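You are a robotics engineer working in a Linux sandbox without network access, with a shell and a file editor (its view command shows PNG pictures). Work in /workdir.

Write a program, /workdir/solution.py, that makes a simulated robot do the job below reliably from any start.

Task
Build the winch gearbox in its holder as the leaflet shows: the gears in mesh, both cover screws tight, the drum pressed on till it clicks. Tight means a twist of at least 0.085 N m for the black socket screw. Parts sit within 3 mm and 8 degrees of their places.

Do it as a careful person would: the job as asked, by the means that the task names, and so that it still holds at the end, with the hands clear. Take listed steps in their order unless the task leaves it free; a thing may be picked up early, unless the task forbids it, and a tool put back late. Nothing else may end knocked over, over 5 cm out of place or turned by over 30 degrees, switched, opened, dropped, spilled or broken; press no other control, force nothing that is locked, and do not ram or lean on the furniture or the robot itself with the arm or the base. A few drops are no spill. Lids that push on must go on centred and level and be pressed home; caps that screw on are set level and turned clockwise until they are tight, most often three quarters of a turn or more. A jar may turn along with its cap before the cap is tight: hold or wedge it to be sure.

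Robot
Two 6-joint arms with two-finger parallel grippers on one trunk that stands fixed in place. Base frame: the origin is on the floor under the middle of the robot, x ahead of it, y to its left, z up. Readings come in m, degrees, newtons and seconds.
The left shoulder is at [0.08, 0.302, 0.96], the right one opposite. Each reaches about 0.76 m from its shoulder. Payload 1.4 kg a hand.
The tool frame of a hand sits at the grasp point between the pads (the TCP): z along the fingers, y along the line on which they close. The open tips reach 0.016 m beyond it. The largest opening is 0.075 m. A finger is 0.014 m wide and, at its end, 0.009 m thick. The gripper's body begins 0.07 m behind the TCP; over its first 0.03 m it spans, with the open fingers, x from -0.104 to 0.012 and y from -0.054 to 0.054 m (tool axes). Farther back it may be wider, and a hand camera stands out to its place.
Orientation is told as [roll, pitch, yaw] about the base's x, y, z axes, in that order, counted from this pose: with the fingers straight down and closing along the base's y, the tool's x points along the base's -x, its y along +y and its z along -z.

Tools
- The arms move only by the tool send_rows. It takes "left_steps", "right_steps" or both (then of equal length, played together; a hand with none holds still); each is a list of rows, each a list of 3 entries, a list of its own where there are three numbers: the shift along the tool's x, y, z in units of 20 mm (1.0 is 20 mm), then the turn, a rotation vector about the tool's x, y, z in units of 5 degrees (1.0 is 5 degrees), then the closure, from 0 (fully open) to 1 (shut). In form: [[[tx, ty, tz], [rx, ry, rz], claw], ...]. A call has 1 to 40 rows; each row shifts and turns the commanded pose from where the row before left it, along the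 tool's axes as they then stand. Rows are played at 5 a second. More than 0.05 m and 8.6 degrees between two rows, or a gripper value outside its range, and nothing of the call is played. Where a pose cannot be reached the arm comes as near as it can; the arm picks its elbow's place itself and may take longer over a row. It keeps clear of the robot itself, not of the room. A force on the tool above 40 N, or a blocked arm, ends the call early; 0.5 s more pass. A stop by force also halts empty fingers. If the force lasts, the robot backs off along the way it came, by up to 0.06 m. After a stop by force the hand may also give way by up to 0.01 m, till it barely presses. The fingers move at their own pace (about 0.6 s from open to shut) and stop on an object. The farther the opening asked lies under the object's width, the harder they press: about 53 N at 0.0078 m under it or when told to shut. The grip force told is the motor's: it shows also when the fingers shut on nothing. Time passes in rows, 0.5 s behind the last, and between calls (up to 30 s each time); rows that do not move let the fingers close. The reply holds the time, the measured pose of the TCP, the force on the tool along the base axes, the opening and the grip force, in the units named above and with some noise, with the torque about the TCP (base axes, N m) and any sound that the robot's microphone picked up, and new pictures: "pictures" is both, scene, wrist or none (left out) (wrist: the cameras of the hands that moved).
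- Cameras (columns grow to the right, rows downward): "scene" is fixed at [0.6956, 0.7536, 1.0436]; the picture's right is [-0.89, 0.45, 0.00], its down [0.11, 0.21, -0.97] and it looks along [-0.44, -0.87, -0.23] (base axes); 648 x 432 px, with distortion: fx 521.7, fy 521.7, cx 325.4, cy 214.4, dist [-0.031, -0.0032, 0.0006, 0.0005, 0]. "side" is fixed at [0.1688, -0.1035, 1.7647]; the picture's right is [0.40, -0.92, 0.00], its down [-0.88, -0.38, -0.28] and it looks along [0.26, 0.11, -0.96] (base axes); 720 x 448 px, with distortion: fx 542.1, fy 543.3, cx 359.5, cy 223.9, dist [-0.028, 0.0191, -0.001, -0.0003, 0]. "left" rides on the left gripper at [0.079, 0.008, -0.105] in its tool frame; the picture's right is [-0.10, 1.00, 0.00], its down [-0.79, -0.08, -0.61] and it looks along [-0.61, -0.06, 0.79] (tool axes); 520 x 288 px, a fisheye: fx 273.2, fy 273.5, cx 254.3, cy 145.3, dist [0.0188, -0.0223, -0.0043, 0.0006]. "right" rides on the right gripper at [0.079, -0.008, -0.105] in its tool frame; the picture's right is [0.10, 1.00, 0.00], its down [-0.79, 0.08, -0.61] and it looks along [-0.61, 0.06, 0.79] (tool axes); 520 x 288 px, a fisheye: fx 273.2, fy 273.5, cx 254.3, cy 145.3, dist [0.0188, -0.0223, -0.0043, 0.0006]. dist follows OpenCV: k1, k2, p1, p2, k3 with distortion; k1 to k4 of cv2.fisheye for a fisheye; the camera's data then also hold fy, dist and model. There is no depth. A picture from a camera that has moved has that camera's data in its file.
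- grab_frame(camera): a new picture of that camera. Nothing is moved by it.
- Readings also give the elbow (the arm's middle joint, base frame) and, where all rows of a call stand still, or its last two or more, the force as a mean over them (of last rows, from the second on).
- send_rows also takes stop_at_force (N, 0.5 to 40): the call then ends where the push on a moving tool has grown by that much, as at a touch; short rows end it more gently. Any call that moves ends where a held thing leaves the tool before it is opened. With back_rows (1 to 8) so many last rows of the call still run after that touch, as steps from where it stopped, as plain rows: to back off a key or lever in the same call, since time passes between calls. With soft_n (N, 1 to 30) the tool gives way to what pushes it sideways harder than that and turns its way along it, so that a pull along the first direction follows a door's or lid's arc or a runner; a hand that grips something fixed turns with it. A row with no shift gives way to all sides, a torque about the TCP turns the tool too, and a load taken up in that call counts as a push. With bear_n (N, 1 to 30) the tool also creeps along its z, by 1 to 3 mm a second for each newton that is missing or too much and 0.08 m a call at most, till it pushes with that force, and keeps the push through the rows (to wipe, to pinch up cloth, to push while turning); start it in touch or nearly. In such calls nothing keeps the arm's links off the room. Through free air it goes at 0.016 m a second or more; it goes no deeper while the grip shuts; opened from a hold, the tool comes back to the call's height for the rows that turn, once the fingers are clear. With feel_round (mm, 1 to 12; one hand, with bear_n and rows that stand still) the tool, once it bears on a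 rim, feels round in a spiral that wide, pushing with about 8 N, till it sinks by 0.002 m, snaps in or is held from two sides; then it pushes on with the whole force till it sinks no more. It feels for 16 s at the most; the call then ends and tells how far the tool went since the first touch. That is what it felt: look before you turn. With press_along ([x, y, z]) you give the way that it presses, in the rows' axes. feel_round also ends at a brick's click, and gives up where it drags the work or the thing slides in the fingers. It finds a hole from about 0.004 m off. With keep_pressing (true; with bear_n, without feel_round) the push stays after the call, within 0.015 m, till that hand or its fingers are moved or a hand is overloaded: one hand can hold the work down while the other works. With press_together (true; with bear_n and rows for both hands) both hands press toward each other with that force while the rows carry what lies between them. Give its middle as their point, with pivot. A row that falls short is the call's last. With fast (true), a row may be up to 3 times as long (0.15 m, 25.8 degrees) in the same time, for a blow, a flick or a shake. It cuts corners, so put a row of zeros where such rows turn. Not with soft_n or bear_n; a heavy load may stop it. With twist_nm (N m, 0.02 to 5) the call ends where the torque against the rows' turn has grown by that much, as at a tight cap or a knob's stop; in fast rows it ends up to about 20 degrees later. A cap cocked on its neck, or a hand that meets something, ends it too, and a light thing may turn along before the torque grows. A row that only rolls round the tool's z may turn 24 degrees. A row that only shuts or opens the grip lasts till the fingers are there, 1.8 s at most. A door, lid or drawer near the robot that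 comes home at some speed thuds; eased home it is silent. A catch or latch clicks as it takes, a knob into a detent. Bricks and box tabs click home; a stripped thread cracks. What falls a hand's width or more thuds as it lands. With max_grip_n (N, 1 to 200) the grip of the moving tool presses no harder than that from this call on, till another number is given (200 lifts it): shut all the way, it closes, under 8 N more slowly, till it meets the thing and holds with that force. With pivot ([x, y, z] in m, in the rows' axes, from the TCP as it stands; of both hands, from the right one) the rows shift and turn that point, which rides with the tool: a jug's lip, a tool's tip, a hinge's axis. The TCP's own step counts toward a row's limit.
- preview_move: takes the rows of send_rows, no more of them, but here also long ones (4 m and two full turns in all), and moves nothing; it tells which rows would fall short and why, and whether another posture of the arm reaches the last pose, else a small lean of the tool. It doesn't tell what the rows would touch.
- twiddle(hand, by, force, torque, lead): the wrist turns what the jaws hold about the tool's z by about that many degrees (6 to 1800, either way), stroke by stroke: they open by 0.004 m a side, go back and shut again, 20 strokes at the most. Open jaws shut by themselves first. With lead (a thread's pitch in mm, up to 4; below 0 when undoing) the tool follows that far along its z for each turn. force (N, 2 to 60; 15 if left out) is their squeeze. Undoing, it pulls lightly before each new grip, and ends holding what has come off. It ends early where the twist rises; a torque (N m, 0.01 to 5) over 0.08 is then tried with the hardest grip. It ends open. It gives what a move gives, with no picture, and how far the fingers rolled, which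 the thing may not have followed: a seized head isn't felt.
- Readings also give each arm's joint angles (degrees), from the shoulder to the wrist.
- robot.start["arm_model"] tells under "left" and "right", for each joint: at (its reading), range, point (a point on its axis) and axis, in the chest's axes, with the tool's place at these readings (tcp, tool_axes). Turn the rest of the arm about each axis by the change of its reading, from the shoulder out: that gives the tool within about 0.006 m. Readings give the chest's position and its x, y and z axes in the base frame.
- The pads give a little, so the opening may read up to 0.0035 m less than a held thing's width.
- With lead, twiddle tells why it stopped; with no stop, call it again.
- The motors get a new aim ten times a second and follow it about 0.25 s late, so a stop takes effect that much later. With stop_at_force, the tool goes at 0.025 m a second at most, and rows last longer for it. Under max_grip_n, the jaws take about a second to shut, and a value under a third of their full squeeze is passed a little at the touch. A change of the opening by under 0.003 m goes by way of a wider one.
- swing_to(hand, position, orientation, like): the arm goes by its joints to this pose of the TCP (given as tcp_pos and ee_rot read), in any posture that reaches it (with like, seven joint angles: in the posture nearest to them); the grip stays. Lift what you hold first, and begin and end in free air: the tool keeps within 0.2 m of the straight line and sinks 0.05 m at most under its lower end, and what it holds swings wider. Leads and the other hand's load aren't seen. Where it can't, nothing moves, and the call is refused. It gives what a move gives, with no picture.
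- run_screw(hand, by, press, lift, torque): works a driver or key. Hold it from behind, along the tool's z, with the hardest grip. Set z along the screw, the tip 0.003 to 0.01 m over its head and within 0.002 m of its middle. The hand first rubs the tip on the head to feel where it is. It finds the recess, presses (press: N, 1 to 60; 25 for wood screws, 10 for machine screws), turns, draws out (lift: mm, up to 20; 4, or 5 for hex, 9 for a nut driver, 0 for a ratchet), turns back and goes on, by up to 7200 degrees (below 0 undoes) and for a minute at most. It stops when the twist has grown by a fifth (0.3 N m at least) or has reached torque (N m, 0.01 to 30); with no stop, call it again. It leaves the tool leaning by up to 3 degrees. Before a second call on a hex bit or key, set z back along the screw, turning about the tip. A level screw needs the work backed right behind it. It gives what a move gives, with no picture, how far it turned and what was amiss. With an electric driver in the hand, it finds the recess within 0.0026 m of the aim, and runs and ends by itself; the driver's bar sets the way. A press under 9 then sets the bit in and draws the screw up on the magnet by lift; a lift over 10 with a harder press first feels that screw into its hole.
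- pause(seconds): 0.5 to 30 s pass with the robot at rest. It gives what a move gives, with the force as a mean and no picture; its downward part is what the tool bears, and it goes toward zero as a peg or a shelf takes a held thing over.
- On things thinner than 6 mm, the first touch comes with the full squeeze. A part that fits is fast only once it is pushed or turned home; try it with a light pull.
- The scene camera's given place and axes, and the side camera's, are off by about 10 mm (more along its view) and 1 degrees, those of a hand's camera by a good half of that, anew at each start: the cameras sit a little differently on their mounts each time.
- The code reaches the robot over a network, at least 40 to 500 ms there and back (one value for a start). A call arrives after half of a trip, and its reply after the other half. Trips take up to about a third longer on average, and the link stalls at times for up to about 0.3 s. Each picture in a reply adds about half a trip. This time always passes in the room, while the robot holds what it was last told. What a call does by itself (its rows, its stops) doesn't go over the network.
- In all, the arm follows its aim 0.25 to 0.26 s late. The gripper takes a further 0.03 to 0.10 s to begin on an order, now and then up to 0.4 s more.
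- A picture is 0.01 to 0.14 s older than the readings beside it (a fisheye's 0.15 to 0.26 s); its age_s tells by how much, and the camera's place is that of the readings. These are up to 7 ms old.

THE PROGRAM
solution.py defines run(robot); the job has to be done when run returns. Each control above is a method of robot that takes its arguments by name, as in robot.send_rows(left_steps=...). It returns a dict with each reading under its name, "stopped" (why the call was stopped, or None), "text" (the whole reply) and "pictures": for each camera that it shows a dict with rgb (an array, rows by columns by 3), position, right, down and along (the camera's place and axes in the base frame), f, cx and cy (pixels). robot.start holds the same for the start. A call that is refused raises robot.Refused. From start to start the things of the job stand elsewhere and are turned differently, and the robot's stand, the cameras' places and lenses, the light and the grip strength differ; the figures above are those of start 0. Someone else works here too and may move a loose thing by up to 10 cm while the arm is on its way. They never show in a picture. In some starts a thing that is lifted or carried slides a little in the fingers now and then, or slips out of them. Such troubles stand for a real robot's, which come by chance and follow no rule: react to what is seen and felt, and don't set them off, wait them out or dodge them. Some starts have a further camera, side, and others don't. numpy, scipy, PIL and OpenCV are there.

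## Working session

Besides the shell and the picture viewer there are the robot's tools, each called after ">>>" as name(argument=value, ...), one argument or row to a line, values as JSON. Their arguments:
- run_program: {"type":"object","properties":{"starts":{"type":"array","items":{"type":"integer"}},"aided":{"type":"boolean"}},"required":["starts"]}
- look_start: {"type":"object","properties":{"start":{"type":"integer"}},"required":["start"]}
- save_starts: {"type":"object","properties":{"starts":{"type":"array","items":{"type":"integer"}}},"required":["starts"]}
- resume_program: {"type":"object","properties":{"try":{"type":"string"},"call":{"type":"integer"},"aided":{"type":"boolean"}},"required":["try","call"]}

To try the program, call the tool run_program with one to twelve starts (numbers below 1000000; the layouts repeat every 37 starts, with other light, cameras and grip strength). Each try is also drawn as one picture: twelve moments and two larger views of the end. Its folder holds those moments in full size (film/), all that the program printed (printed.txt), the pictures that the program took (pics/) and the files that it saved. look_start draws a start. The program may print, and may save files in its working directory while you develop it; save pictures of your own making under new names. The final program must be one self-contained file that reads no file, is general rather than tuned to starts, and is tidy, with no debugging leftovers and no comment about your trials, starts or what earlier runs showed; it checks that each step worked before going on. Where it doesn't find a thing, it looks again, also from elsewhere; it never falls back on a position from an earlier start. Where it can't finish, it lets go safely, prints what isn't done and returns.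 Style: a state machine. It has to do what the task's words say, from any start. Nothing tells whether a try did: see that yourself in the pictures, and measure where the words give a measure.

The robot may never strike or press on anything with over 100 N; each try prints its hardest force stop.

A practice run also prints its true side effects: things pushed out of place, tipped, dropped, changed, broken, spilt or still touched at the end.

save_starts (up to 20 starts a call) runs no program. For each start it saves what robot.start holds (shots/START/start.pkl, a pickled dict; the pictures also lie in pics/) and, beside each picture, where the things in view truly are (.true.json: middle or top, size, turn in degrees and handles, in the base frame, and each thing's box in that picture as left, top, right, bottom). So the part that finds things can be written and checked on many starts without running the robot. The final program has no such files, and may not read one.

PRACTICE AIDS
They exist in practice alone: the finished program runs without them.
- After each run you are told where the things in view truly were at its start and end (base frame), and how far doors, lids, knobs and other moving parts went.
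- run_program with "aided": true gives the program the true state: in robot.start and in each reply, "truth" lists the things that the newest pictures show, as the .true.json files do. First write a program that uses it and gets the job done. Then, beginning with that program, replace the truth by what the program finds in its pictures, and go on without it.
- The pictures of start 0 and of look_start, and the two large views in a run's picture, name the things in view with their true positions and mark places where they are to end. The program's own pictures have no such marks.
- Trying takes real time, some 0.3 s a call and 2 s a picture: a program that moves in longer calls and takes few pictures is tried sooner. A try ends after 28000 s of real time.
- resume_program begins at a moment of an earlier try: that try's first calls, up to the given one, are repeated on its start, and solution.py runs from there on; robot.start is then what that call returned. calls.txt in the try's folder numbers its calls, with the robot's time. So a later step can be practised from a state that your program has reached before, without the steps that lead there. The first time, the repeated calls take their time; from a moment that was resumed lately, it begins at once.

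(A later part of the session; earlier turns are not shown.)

```bash
cd /workdir; wc -l src/*.py
```

```text
   118 src/a_geom.py
   285 src/b_shot.py
   269 src/c_arm.py
   214 src/d_shapes.py
    86 src/e_relief.py
   442 src/f_bench.py
   363 src/g_plan.py
   544 src/h_job.py
  2321 total
```

```bash
cd /workdir; cat src/a_geom.py src/b_shot.py src/c_arm.py
```

```text
"""Builds the winch gearbox in its holder, in the order of the leaflet.

The hand cameras find their own place from the grid of the cutting mat, and
that corrects the arms' readings. Each part is found by its colour, measured
by its edges, carried on a path that is checked against a model of the table
top, put in by sight and touch, and looked at again before the next step.
Lengths are in metres, angles in degrees unless a name says otherwise.
"""
import collections
import copy
import functools
import itertools

import cv2
import numpy as np

MM = 0.001
TABLE = 0.740                       # height of the table top
MAT = TABLE + 0.5 * MM              # height of the cutting mat's face
GRID = 0.020                        # pitch of the lines on the mat
UP = np.array([0.0, 0.0, 1.0])
FINGERS_DOWN = np.diag([-1.0, 1.0, -1.0])
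NEXT, LAST = np.array([1, 2, 0]), np.array([2, 0, 1])
HANDS = ('left', 'right')
SIDE = {'left': 1.0, 'right': -1.0}


class Trouble(Exception):
    """A step did not go as it should; the text says what was seen or felt."""


# --------------------------------------------------------------------------
# Poses
# --------------------------------------------------------------------------

def norm(v):
    return np.sqrt(np.square(v).sum(-1))


def unit(v):
    return v / (norm(v)[..., None] + 1e-12)


def cross(a, b):
    return a.take(NEXT, -1) * b.take(LAST, -1) - a.take(LAST, -1) * b.take(NEXT, -1)


def turn(rotvec):
    return cv2.Rodrigues(np.asarray(rotvec, float))[0]


def rotvec(R):
    return cv2.Rodrigues(R)[0].ravel()


def angle_between(A, B):
    return np.degrees(np.arccos(np.clip((np.trace(A.T @ B) - 1) / 2, -1, 1)))


def wrap(angle, period=360.0):
    return (angle + period / 2) % period - period / 2


def spin(yaw):
    return turn(UP * np.radians(yaw))


def attitude(yaw, tilt, roll=0.0):
    """Tool axes: the fingers lean by tilt toward the heading yaw, and by roll to its left."""
    return spin(yaw) @ turn([np.radians(roll), 0, 0]) @ turn([0, -np.radians(tilt), 0]) @ FINGERS_DOWN


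def at(xy, z):
    return np.array([xy[0], xy[1], z], float)


class Pose:
    """A frame: its origin p, and its axes as the columns of R."""

    def __init__(self, p, R=None):
        self.p = np.array(p, float)
        self.R = np.eye(3) if R is None else np.array(R, float)

    def __matmul__(self, other):
        if isinstance(other, Pose):
            return Pose(self.p + self.R @ other.p, self.R @ other.R)
        return np.asarray(other) @ self.R.T + self.p

    def inv(self):
        return Pose(-self.R.T @ self.p, self.R.T)

    def shifted(self, shift):
        return Pose(self.p + shift, self.R)

    def nudged(self, step):
        """Turned about its origin by step[:3] (radians) and shifted by step[3:]."""
        return Pose(self.p + step[3:], turn(step[:3]) @ self.R)

    def minus(self, other):
        return np.concatenate([rotvec(self.R @ other.R.T), self.p - other.p])

    def toward(self, other, share):
        return self.nudged(other.minus(self) * share)

    @property
    def yaw(self):
        """Heading of a tool frame, told by its closing axis."""
        return np.degrees(np.arctan2(-self.R[0, 1], self.R[1, 1]))

    @property
    def tilt(self):
        return np.degrees(np.arctan2(-self.R[2, 0], -self.R[2, 2]))

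    @property
    def roll(self):
        return np.degrees(np.arcsin(self.R[2, 1]))


# --------------------------------------------------------------------------
# Pictures
# --------------------------------------------------------------------------

def sample(image, uv):
    return cv2.remap(image, uv[..., 0].astype(np.float32), uv[..., 1].astype(np.float32),
                     cv2.INTER_CUBIC, borderMode=cv2.BORDER_REPLICATE)


def disc(radius):
    return cv2.getStructuringElement(cv2.MORPH_ELLIPSE, (2 * radius + 1,) * 2)


def grown(mask, radius):
    change = cv2.dilate if radius > 0 else cv2.erode
    return change(mask.astype(np.uint8), disc(abs(radius))) > 0


def camera_pose(picture):
    u, _, v = np.linalg.svd(np.array([picture['right'], picture['down'], picture['along']]).T)
    return Pose(picture['position'], u @ v)


class Shot:
    """A picture of a hand camera, with its fisheye lens and its place."""

    def __init__(self, picture, pose):
        self.rgb = picture['rgb'].astype(np.float32)
        self.focal = np.array([picture['f'], picture.get('fy', picture['f'])])
        self.centre = np.array([picture['cx'], picture['cy']])
        self.dist = np.array(picture['dist'], float)
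        self.pose = pose
        self.tool = None
        self.located = False
        self.hidden = np.zeros(self.rgb.shape[:2], bool)
        self.mat_colour = np.array([62.0, 104.0, 92.0])

    def labels(self):
        mat = mat_mask(self.rgb) & ~self.hidden
        if mat.sum() > 3000:
            self.mat_colour = np.median(self.rgb[mat], 0)
        return colour_labels(self.rgb, self.mat_colour)

    def coloured(self, names, crop=np.s_[:]):
        return np.array([name in names for name in COLOURS])[self.labels[crop]] & ~self.hidden[crop]

    def bend(self, theta):
        k, t = self.dist, theta * theta
        return 1 + t * (k[0] + t * (k[1] + t * (k[2] + t * k[3])))

    def project(self, points):
        local = (np.asarray(points) - self.pose.p) @ self.pose.R
        r = norm(local[..., :2]) + 1e-12
        theta = np.minimum(np.arctan2(r, local[..., 2]), 1.4)
        return local[..., :2] * (theta * self.bend(theta) / r)[..., None] * self.focal + self.centre

    def rays(self, uv):
        """Directions in the camera's own axes."""
        m = (np.asarray(uv, float) - self.centre) / self.focal
        theta = r = norm(m) + 1e-12
        for _ in range(6):
            theta = r / self.bend(theta)
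        return np.concatenate([m * (np.sin(theta) / r)[..., None], np.cos(theta)[..., None]], -1)

    def on_level(self, uv, z):
        d = self.rays(uv) @ self.pose.R.T
        return self.pose.p + d * ((z - self.pose.p[2]) / np.minimum(d[..., 2], -0.02))[..., None]

    def shows(self, uv, margin=3):
        """Which pixels lie in the picture and not behind the gripper."""
        h, w = self.hidden.shape
        u, v = np.rint(uv[..., 0]).astype(int), np.rint(uv[..., 1]).astype(int)
        inside = (u >= margin) & (u < w - margin) & (v >= margin) & (v < h - margin)
        return inside & ~self.hidden[np.clip(v, 0, h - 1), np.clip(u, 0, w - 1)]

    def paint(self, solids):
        """Mask of convex solids, each given by points on it."""
        mask = np.zeros(self.hidden.shape, np.uint8)
        for points in solids:
            hull = cv2.convexHull(np.rint(self.project(points) * 8).astype(np.int32))
            cv2.fillConvexPoly(mask, hull, 1, shift=3)
        return mask > 0

    def across(self, points, tangents):
        """Pixels of points on edges, and the directions across those edges."""
        uv = self.project(points)
        along = unit(self.project(points + tangents * 1e-4) - uv)
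        return uv, np.c_[along[:, 1], -along[:, 0]]

    def edges(self, uv, normals, reach, image=None, sign=0):
        """Offset along each normal to the clearest edge within reach, and its contrast."""
        image = self.rgb if image is None else image
        t = np.arange(-reach - 1, reach + 1.01, 0.5)
        line = uv[:, None] + normals[:, None] * t[None, :, None]
        aside = np.c_[-normals[:, 1], normals[:, 0]][:, None]
        strip = sum(sample(image, line + aside * a) for a in (-0.8, 0, 0.8)) / 3
        step = (strip[:, 2:] - strip[:, :-2]).reshape(len(uv), len(t) - 2, -1)
        size = norm(step) * (step.sum(2) * np.reshape(sign, (-1, 1)) >= 0)
        i = np.argmax(size[:, 1:-1] * np.exp(-(t[2:-2] / reach) ** 2 / 2), 1) + 1
        a, b, c = (size[np.arange(len(i)), i + k] for k in (-1, 0, 1))
        peak = np.clip((a - c) / np.minimum(a - 2 * b + c, -1e-6), -1, 1) / 4
        return t[1:-1][i] + peak, b * (b >= a) * (b >= c)


def mat_mask(rgb):
    r, g, b = cv2.split(cv2.GaussianBlur(rgb, (0, 0), 1.0) + 2)
    return (g > 1.15 * r) & (g > 0.93 * b) & (g > 30) & (b > 0.55 * g)


# Colours relative to the mat's: log of red over green, log of blue over green, log of the
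# brightness; then how much each of these varies.
COLOURS = {
    'mat': (0.03, 0.00, 0.00, 0.08, 0.04, 0.35),
    'table': (0.62, -0.14, 0.40, 0.07, 0.06, 0.35),
    'beech': (0.69, -0.31, 0.25, 0.06, 0.08, 0.45),
    'glass': (0.26, 0.12, 0.12, 0.07, 0.035, 0.20),
    'white': (0.46, 0.07, 0.55, 0.07, 0.05, 0.50),
    'grey': (0.46, 0.17, -0.25, 0.07, 0.06, 0.25),
    'black': (0.30, 0.12, -1.30, 0.25, 0.15, 0.42),
    'bronze': (0.75, -0.70, -0.10, 0.13, 0.28, 0.60),
    'orange': (1.07, -0.60, 0.00, 0.12, 0.25, 0.50),
    'red': (1.45, 0.07, -0.10, 0.20, 0.10, 0.50),
    'blue': (0.05, 0.80, 0.00, 0.14, 0.15, 0.50),
    'purple': (0.69, 0.66, 0.30, 0.10, 0.17, 0.45),
}


def colour_labels(rgb, mat_colour):
    """For each pixel, the number of the likeliest of COLOURS."""
    r, g, b = cv2.split(np.log((cv2.GaussianBlur(rgb, (0, 0), 0.7) + 3) / np.float32(mat_colour + 3)))
    features = (r - g, b - g, (r + g + b) / 3)
    costs = [sum(((f - c[k]) / c[k + 3]) ** 2 + 2 * np.log(c[k + 3]) for k, f in enumerate(features))
             for c in COLOURS.values()]
    return np.argmin(costs, 0).astype(np.uint8)


def grid_points(shot):
    """Pixels on the mat's lines, and the directions across those lines."""
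    on_mat = grown(mat_mask(shot.rgb) & ~shot.hidden, -3)
    on_mat[:3] = on_mat[-3:] = on_mat[:, :3] = on_mat[:, -3:] = False
    light = cv2.GaussianBlur(np.log(shot.rgb @ np.float32([0.4, 0.4, 0.2]) + 8), (0, 0), 1.1)
    gx, gy, xx, yy, xy = (cv2.Sobel(light, cv2.CV_32F, a, b) / (8 if a + b == 1 else 4)
                          for a, b in ((1, 0), (0, 1), (2, 0), (0, 2), (1, 1)))
    half = np.hypot((xx - yy) / 2, xy)
    sharp, flat = (xx + yy) / 2 - half, (xx + yy) / 2 + half
    angle = np.arctan2(-2 * xy, yy - xx) / 2
    t = -(gx * np.cos(angle) + gy * np.sin(angle)) / np.minimum(sharp, -1e-6)
    du, dv = t * np.cos(angle), t * np.sin(angle)
    ridge = on_mat & (sharp < -0.006) & (abs(du) < 0.55) & (abs(dv) < 0.55) & (abs(flat) < -0.6 * sharp)
    weight = np.where(on_mat & (sharp < 0), sharp * sharp, 0)
    c, s = (cv2.GaussianBlur(weight * f(2 * angle), (0, 0), 1.8)[ridge] for f in (np.cos, np.sin))
    v, u = np.nonzero(ridge)
    angle = np.arctan2(s, c) / 2
    return np.c_[u + du[ridge], v + dv[ridge]], np.c_[np.cos(angle), np.sin(angle)]


def locate_on_grid(shot, sigma):
    """The camera's pose that puts the mat's lines on multiples of GRID, and its covariance.

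    sigma is how far off shot.pose may be (three radians, three metres). The fit starts on a
    patch and grows from there. None if the lines do not agree on a pose.
    """
    uv, normals = grid_points(shot)
    prior = shot.pose
    spots = shot.on_level(uv, MAT)
    run = unit(shot.on_level(uv + normals[:, ::-1] * [-1, 1], MAT) - spots)
    keep = (norm(spots - prior.p) < 0.4) & (unit(spots - prior.p)[:, 2] < -0.3) & (abs(run).max(1) > 0.93)
    if keep.sum() < 120:
        return None
    uv, normals, spots, run = uv[keep], normals[keep], spots[keep], run[keep]
    rays, axis = shot.rays(uv), (abs(run[:, 0]) > abs(run[:, 1])).astype(int)
    rows = np.arange(len(uv))
    pixel = abs((shot.on_level(uv + normals, MAT) - spots)[rows, axis]) + 1e-5
    stiffness = np.diag(1 / np.square(sigma))

    seeds = spots[::max(1, len(spots) // 60)]
    patches = norm(spots[None] - seeds[:, None]) < 0.035
    waves = np.array([(patches & (axis == k)) @ np.exp(2j * np.pi * spots[:, k] / GRID) for k in (0, 1)])
    merit = abs(waves).min(0)
    best = None
    for _ in range(5):
        seed = np.argmax(merit)
        merit[norm(seeds - seeds[seed]) < 0.04] *= 0.3
        pose = prior.shifted(at(-np.angle(waves[:, seed]) * GRID / 2 / np.pi, 0))
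        away = norm(spots - seeds[seed])
        for radius in (35, 35, 45, 55, 70, 85, 100, 130, 170, 220, 500, 999, 999, 999, 999):
            d = rays @ pose.R.T
            arm = d * ((MAT - pose.p[2]) / d[:, 2])[:, None]
            miss = wrap((pose.p + arm)[rows, axis], GRID) / pixel
            slope = np.eye(3)[axis] - np.outer(d[rows, axis] / d[:, 2], UP)
            J = np.c_[cross(arm, slope), slope] / pixel[:, None]
            scale = 0.7 if radius == 999 else np.maximum(2 * MM / pixel, 0.7)
            weight = (away < radius * MM) / (1 + (miss / scale) ** 2) ** 2
            H = (J.T * weight) @ J + stiffness
            pose = pose.nudged(-np.linalg.solve(H, J.T @ (weight * miss) + stiffness @ pose.minus(prior)))
        share = np.mean(abs(miss) < 0.7)
        if best is None or share > best[0]:
            best = share, pose, np.linalg.inv(H)
        if share > 0.8:
            break
    share, pose, covariance = best
    if share < 0.6:
        return None
    return pose.shifted(at(-np.round((pose.p - prior.p) / GRID) * GRID, 0)), covariance


# --------------------------------------------------------------------------
# The gripper's shape, in the tool frame
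# --------------------------------------------------------------------------

OPENING = 0.075
TIP = 12.5 * MM                     # how far the fingertips reach beyond the TCP
BACK = 7 * MM                       # the fingers' face toward the camera
FINGER_Z = np.array([12.5, 4.5, -3.5, -11.5, -19.5, -33.5, -48.5, -59, -72]) * MM
FINGER_THICK = np.array([2.06, 3.47, 4.92, 6.23, 9.05, 15.0, 21.2, 26, 27]) * MM
FINGER_FRONT = np.array([[7, -0.7, 12.5], [-3.5, -0.66, 12.5], [-13.85, -0.48, 2.5], [-22.5, -0.12, -7.5],
                         [-31.4, 0.54, -17.5], [-40.8, 1.2, -27.5], [-68, 2, -47], [-104, 3, -57],
                         [-104, 3, -72]]) * MM


def finger_outline(width):
    """Points and tangents on the outline of both open fingers, as their camera sees it."""
    def outer(z):
        return np.c_[np.full(len(z), BACK), np.interp(-z, -FINGER_Z, FINGER_THICK), z]

    def front(s):
        return np.array([np.interp(s, range(len(FINGER_FRONT)), c) for c in FINGER_FRONT.T]).T

    z, s = np.linspace(11, -48, 30) * MM, np.linspace(0.2, 5, 25)
    points = np.r_[outer(z), front(s), [[BACK, 0.7 * MM, TIP]] * 3] + [0, width / 2, 0]
    tangents = unit(np.r_[outer(z - MM) - outer(z + MM), front(s - 0.05) - front(s + 0.05), [[0, 1, 0]] * 3])
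    return np.r_[points, points * [1, -1, 1]], np.r_[tangents, -tangents * [1, -1, 1]]


def finger_sections(width):
    """The four corners of each finger at each height of FINGER_Z."""
    front = np.interp(-FINGER_Z, -FINGER_FRONT[1:, 2], FINGER_FRONT[1:, 0])
    one = np.array([[[x, width / 2 + y, z] for x in (BACK, f) for y in (-0.6 * MM, t)]
                    for z, t, f in zip(FINGER_Z, FINGER_THICK, front)])
    return one, one * [1, -1, 1]


def gripper_mask(shot, tool, width):
    solids = [tool @ finger[k:k + 2].reshape(-1, 3)
              for finger in finger_sections(width) for k in range(len(FINGER_Z) - 1)]
    solids += [tool @ np.array([[x, y + dy, z] for x in (0.012, -0.104) for dy in (0, 0.02)
                                for z in (-0.064, -0.09)]) for y in np.arange(-0.07, 0.06, 0.02)]
    return grown(shot.paint(solids), 2)


def camera_on_tool(pictures, nominal, width):
    """Where the camera truly sits on the tool, from the fingers' outline in its pictures."""
    points, tangents = finger_outline(width)
    shots = [Shot(picture, nominal) for picture in pictures]
    view = shots[0]
    light = np.mean([cv2.GaussianBlur(np.log(s.rgb.max(2) + 10), (0, 0), 2) for s in shots], 0)

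    def contrast(shift):
        view.pose = nominal.shifted(shift)
        uv, normals = view.across(points, tangents)
        outside, inside = sample(light, np.stack([uv + 3 * normals, uv - 3 * normals]))
        return np.clip(outside - inside, -0.4, 0.4).sum()

    steps = np.arange(-12, 13) * 2 * MM
    shifts = np.stack(np.meshgrid(steps, steps[4:-4], steps), -1).reshape(-1, 3)
    pose = nominal.shifted(max(shifts[norm(shifts) < 0.028], key=contrast))
    stiffness = np.diag(1 / np.square([0.007] * 3 + [0.008] * 3))
    for reach in (6, 4, 3, 2, 2, 2):
        view.pose = pose
        uv, normals = view.across(points, tangents)
        J = np.zeros((len(uv), 6))
        for k in range(6):
            view.pose = pose.nudged(np.eye(6)[k] * 1e-5)
            J[:, k] = ((view.project(points) - uv) * normals).sum(1) / 1e-5
        H, g = stiffness.copy(), -stiffness @ pose.minus(nominal)
        for shot in shots:
            offset, strength = shot.edges(uv, normals, reach, sign=1)
            weight = np.clip(strength / 20, 0, 1) ** 2 / (1 + (offset * 4 / reach) ** 2) * 8 / len(shots)
            H += (J.T * weight) @ J
            g += J.T @ (weight * offset)
        pose = pose.nudged(np.linalg.solve(H, g))
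    return pose


# --------------------------------------------------------------------------
# The arms
# --------------------------------------------------------------------------

UPPER_ARM, FOREARM, WRIST_LINK = 0.264, 0.2522, 0.074
WRIST_IN_TOOL = np.array([-0.044, 0.0, -0.1663])
ELBOW_CRANK = 13.76
BEAM_CORNER = np.array([0.142, 0.833])      # x and z of the front top edge of the robot's trunk
HAND_BALLS = np.array([[85, 0, -115, 38], [-12, 23, -50, 47], [-12, -23, -50, 47]]) * MM
SQUARES = np.array([[i, j, 0] for i in range(-2, 3) for j in range(-2, 3)]) * GRID


def arm_base(hand):
    return np.array([0.06, 0.3 * SIDE[hand], 0.96])


def posture(hand, pose):
    """Points on the six joint axes, those axes, and how far the pose is within reach.

    The last is a length: the least of what is left of the arm's stretch, of the room before
    the trunk and of the joints' ranges, with a degree counted as two millimetres.
    """
    base, wrist, fingers = arm_base(hand), pose @ WRIST_IN_TOOL, pose.R[:, 2]
    out = unit(at(wrist - base, 0))
    pitch = np.array([-out[1], out[0], 0.0])
    link = unit(fingers - pitch * (fingers @ pitch))
    shoulder, knuckle = base + 0.02 * out, wrist - WRIST_LINK * link
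    span = norm(knuckle - shoulder)
    reach = min(span, UPPER_ARM + FOREARM - 1e-5)
    upper = (np.arctan2((knuckle - shoulder) @ out, knuckle[2] - shoulder[2])
             - np.arccos(min(1, (UPPER_ARM ** 2 + reach ** 2 - FOREARM ** 2) / (2 * UPPER_ARM * reach))))
    bend = np.arccos((reach ** 2 - UPPER_ARM ** 2 - FOREARM ** 2) / (2 * UPPER_ARM * FOREARM))
    elbow = shoulder + UPPER_ARM * (np.sin(upper) * out + np.cos(upper) * UP)
    swivel = cross(pitch, link)
    elbow_angle = np.degrees(bend) + ELBOW_CRANK
    wrist_angle = wrap(np.degrees(np.arctan2(link @ out, link[2]) - upper) - elbow_angle)
    roll_angle = np.degrees(np.arccos(np.clip(swivel @ pose.R[:, 0], -1, 1)))
    across = -SIDE[hand] * np.degrees(np.arctan2(out[1], out[0]))
    beam = norm(np.maximum((pose @ HAND_BALLS[:, :3])[:, ::2] - BEAM_CORNER, 0)) - HAND_BALLS[:, 3]
    spare = min(UPPER_ARM + FOREARM - span, beam.min(),
                2 * MM * min(170 - elbow_angle, 88 - abs(wrist_angle), 118 - roll_angle, 66 - across))
    return (np.array([base, shoulder, elbow, knuckle, wrist, wrist]),
            np.array([UP, pitch, pitch, pitch, swivel, fingers]), spare)


class Correction:
    """Maps the pose that an arm reads to its true pose over the mat; learnt from pictures.

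    Its terms are six joint offsets, the sag of four joints under their load, and a small
    turn and shift of the tool and a shift of the base.
    """
    MEAN = np.r_[np.zeros(6), np.radians([0.02, 0.15, 0.5, 0.4]), np.zeros(9)]
    SIGMA = np.r_[np.radians([0.5, 0.5, 0.8, 1.6, 1.5, 1.5, 0.03, 0.12, 0.2, 0.3, 0.35, 0.35, 0.35]),
                  np.array([1.5, 1.5, 1.5, 20, 20, 2]) * MM]
    MASSES = np.array([1.0, 1.0, 0.45, 0.4, 0.7])
    SCATTER = np.diag(np.square(np.r_[np.radians([0.28] * 3), [1.0 * MM] * 3]))

    def __init__(self, hand):
        self.hand = hand
        self.terms = self.MEAN.copy()
        self.covariance = np.diag(self.SIGMA ** 2)
        self.latest = None

    def model(self, read):
        """The true pose by the terms alone, and how it changes with them."""
        points, axes, _ = posture(self.hand, read)
        centres = np.array([(points[1] + points[2]) / 2, (points[2] + points[3]) / 2,
                            0.3 * points[3] + 0.7 * points[4], points[4], read @ np.array([-0.04, 0, -0.1])])
        moments = (cross(UP, axes[1:5, None]) * (centres - points[1:5, None])).sum(2)
        loads = -9.81 * np.triu(moments) @ self.MASSES
        angles = self.terms[:6] + np.r_[0, self.terms[6:10] * loads, 0]
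        pose = read @ Pose(self.terms[13:16], turn(self.terms[10:13]))
        for point, axis, angle in zip(points[::-1], axes[::-1], angles[::-1]):
            R = turn(axis * angle)
            pose = Pose(point - R @ point, R) @ pose
        joints = np.r_[axes.T, cross(axes, pose.p - points).T]
        tool = np.kron(np.eye(2), pose.R)
        return pose.shifted(self.terms[16:]), np.c_[joints, joints[:, 1:5] * loads, tool, np.eye(6)[:, 3:]]

    def true(self, read):
        pose = self.model(read)[0]
        if self.latest is None:
            return pose
        where, rest = self.latest
        away = norm(read.p - where.p) + angle_between(read.R, where.R) * 2 * MM
        return pose.nudged(rest * np.exp(-(away / 0.06) ** 2))

    def read(self, true, rounds=4):
        """The reading at which the tool truly has this pose."""
        pose = true
        for _ in range(rounds):
            pose = pose.nudged(true.minus(self.true(pose)))
        return pose

    def doubt(self, read):
        J = self.model(read)[1]
        return J @ self.covariance @ J.T + self.SCATTER

    def learn(self, read, seen, covariance):
        """Takes in a pose that is known but for whole squares of the grid; None if it can't be."""
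        pose, J = self.model(read)
        spread = J @ self.covariance @ J.T + self.SCATTER + covariance
        misses = np.array([seen.shifted(shift).minus(pose) for shift in SQUARES])
        surprises = (misses * np.linalg.solve(spread, misses.T).T).sum(1)
        best = surprises.argmin()
        if surprises[best] > 250:
            return None
        gain = self.covariance @ J.T @ np.linalg.inv(spread * max(1, surprises[best] / 15))
        self.terms = self.terms + gain @ misses[best]
        self.covariance = self.covariance - gain @ J @ self.covariance
        seen = seen.shifted(SQUARES[best])
        self.latest = read, seen.minus(self.model(read)[0])
        return seen


class Arm:
    """One arm with its gripper and camera. All poses given to it and by it are true poses."""

    def __init__(self, robot, hand):
        self.robot, self.hand = robot, hand
        self.correction = Correction(hand)
        self.reply = robot.start
        self.aim = self.reading()
        self.claw = 0.0
        picture = robot.start['pictures'][hand]
        self.nominal = self.reading().inv() @ camera_pose(picture)
        self.nominal.p = np.array([0.079, 0.008 * SIDE[hand], -0.105])
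        self.mount = None
        self.barred = []            # poses that have proved to be of no use
        self.clicked = False        # whether a catch has been heard since this was last cleared

    def value(self, name):
        return self.reply[f'{self.hand}_{name}']

    def reading(self):
        about_x, about_y, about_z = (turn(v) for v in np.diag(np.radians(self.value('ee_rot'))))
        return Pose(self.value('tcp_pos'), about_z @ about_y @ about_x @ FINGERS_DOWN)

    @property
    def pose(self):
        return self.correction.true(self.reading())

    @property
    def width(self):
        return self.value('gripper_width')

    @property
    def force(self):
        return np.array(self.reply.get(f'{self.hand}_mean force', self.value('wrist_force')))

    def spare(self, pose, rise=0.0):
        """How far a pose is within reach, and the one so much above it."""
        read = self.correction.read(pose, 1)
        return min(posture(self.hand, read.shifted(UP * z))[2] for z in {0.0, rise})

    def rows(self, start, goal, step, swing=8.0):
        """Rows that lead straight from one commanded pose to another."""
        local = start.inv() @ goal
        twist = rotvec(local.R)
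        count = int(np.ceil(max(norm(local.p) / step, np.degrees(norm(twist)) / swing, 1e-6)))
        return [[(turn(-twist * k / count) @ local.p / count / 0.02).tolist(),
                 (np.degrees(twist) / count / 5).tolist(), self.claw] for k in range(count)]

    def still(self, count):
        return [[[0, 0, 0], [0, 0, 0], self.claw]] * count

    def send(self, rows, aim=None, **options):
        """Plays rows, and tells why they were stopped. aim is where they leave the command."""
        for k in range(0, len(rows), 40):
            self.reply = self.robot.send_rows(**{f'{self.hand}_steps': rows[k:k + 40]}, **options)
            self.clicked |= any(sound in str(self.reply.get('heard')) for sound in ('snap', 'click'))
            if self.reply['stopped']:
                break
        lost = aim is None or self.reply['stopped'] or 'out of reach' in self.reply['text']
        self.aim = self.reading() if lost else aim
        if 'left the tool' in (self.reply['stopped'] or ''):
            raise Trouble('the part has slipped out of the fingers')
        return self.reply['stopped']

    def path(self, poses, step, swing=8.0):
        """Rows through these poses, and the commanded pose at their end."""
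        rows, aim = [], self.aim
        for pose in poses:
            goal = self.correction.read(pose)
            rows += self.rows(aim, goal, step, swing)
            aim = goal
        return rows, aim

    def can_pass(self, poses):
        """Whether the robot says that the arm would get through these poses."""
        rows, _ = self.path(poses[::-(1 + len(poses) // 40)][::-1], 1.0, 180)
        return 'fall short' not in self.robot.preview_move(**{f'{self.hand}_steps': rows})['text']

    def move(self, *poses, step=0.03, learn=0.0, **options):
        """Goes through the poses on straight lines, in free air; why it was stopped, if it was.

        The joints' friction leaves the hand off its command. What it leaves after a way down
        repeats itself, and the share learn of it is taken out of the ways that follow.
        """
        stopped = self.send(*self.path(poses, step), **options)
        now = self.reading()
        self.aim = self.aim.toward(now, 0.8 if norm(self.aim.p - now.p) > 4.5 * MM else learn)
        return stopped

    def touch(self, depth, force):
        """Goes slowly straight down, by depth at the most; whether the hand met something."""
        start = self.aim
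        goal = self.shifted_aim(-UP * depth)
        stopped = self.send(self.rows(start, goal, 1.5 * MM), goal, stop_at_force=force)
        if stopped:
            now = self.reading()
            self.aim = start.toward(goal, (start.p[2] - now.p[2]) / (start.p[2] - goal.p[2])).toward(now, 0.5)
        return bool(stopped)

    def shifted_aim(self, way):
        now = self.reading()
        return self.aim.nudged(self.correction.read(self.correction.true(now).shifted(way)).minus(now))

    def shift(self, way, step=2 * MM, settle=0, **options):
        """Goes on by this way from where the command stands."""
        aim = self.shifted_aim(way)
        return self.send(self.rows(self.aim, aim, step) + self.still(settle), aim, **options)

    def roll(self, angle, swing, width=None, **options):
        """Turns the tool about its own z, by swing degrees a row; with width, it sets the fingers first."""
        if width is not None:
            self.claw = 1 - width / OPENING
        count = int(np.ceil(abs(angle) / swing))
        rows = self.still(2 * (width is not None)) + [[[0, 0, 0], [0, 0, angle / count / 5], self.claw]] * count
        return self.send(rows, self.aim @ Pose([0, 0, 0], spin(angle)), **options)

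    def wiggle(self, point, yaws, sink=0.0, **options):
        """Turns through these angles about the upright line through a point, sinking at the start."""
        now = self.reading()
        true = self.correction.true(now)
        rows, aim = [], self.aim
        for count, yaw in enumerate(yaws, 1):
            pose = Pose(point + spin(yaw) @ (true.p - point) - UP * sink * min(1, count / 3), spin(yaw) @ true.R)
            goal = self.aim.nudged(self.correction.read(pose).minus(now))
            rows += self.rows(aim, goal, 0.01)
            aim = goal
        return self.send(rows, aim, **options)

    def set_opening(self, width, **options):
        self.claw = float(np.clip(1 - width / OPENING, 0, 1))
        return self.send(self.still(2), self.aim, **options)

    def snap(self):
        return self.robot.grab_frame(camera=self.hand)['pictures'][self.hand]

    def look(self, picture=None):
        """A picture with the camera's true pose. What it tells is learnt by the correction."""
        picture = picture or self.snap()
        read = camera_pose(picture) @ self.nominal.inv()
        tool = self.correction.true(read)
        shot = Shot(picture, tool @ self.mount)
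        shot.hidden = gripper_mask(shot, tool, self.width)
        lever = np.eye(6)
        lever[3:, :3] = cross(np.eye(3), shot.pose.p - tool.p).T
        doubt = lever @ self.correction.doubt(read) @ lever.T
        found = locate_on_grid(shot, 2.5 * np.sqrt(np.diag(doubt)))
        back = np.linalg.inv(lever)
        seen = found and self.correction.learn(read, found[0] @ self.mount.inv(), back @ found[1] @ back.T)
        shot.located = seen is not None
        shot.tool = seen or tool
        shot.pose = shot.tool @ self.mount
        return shot
```

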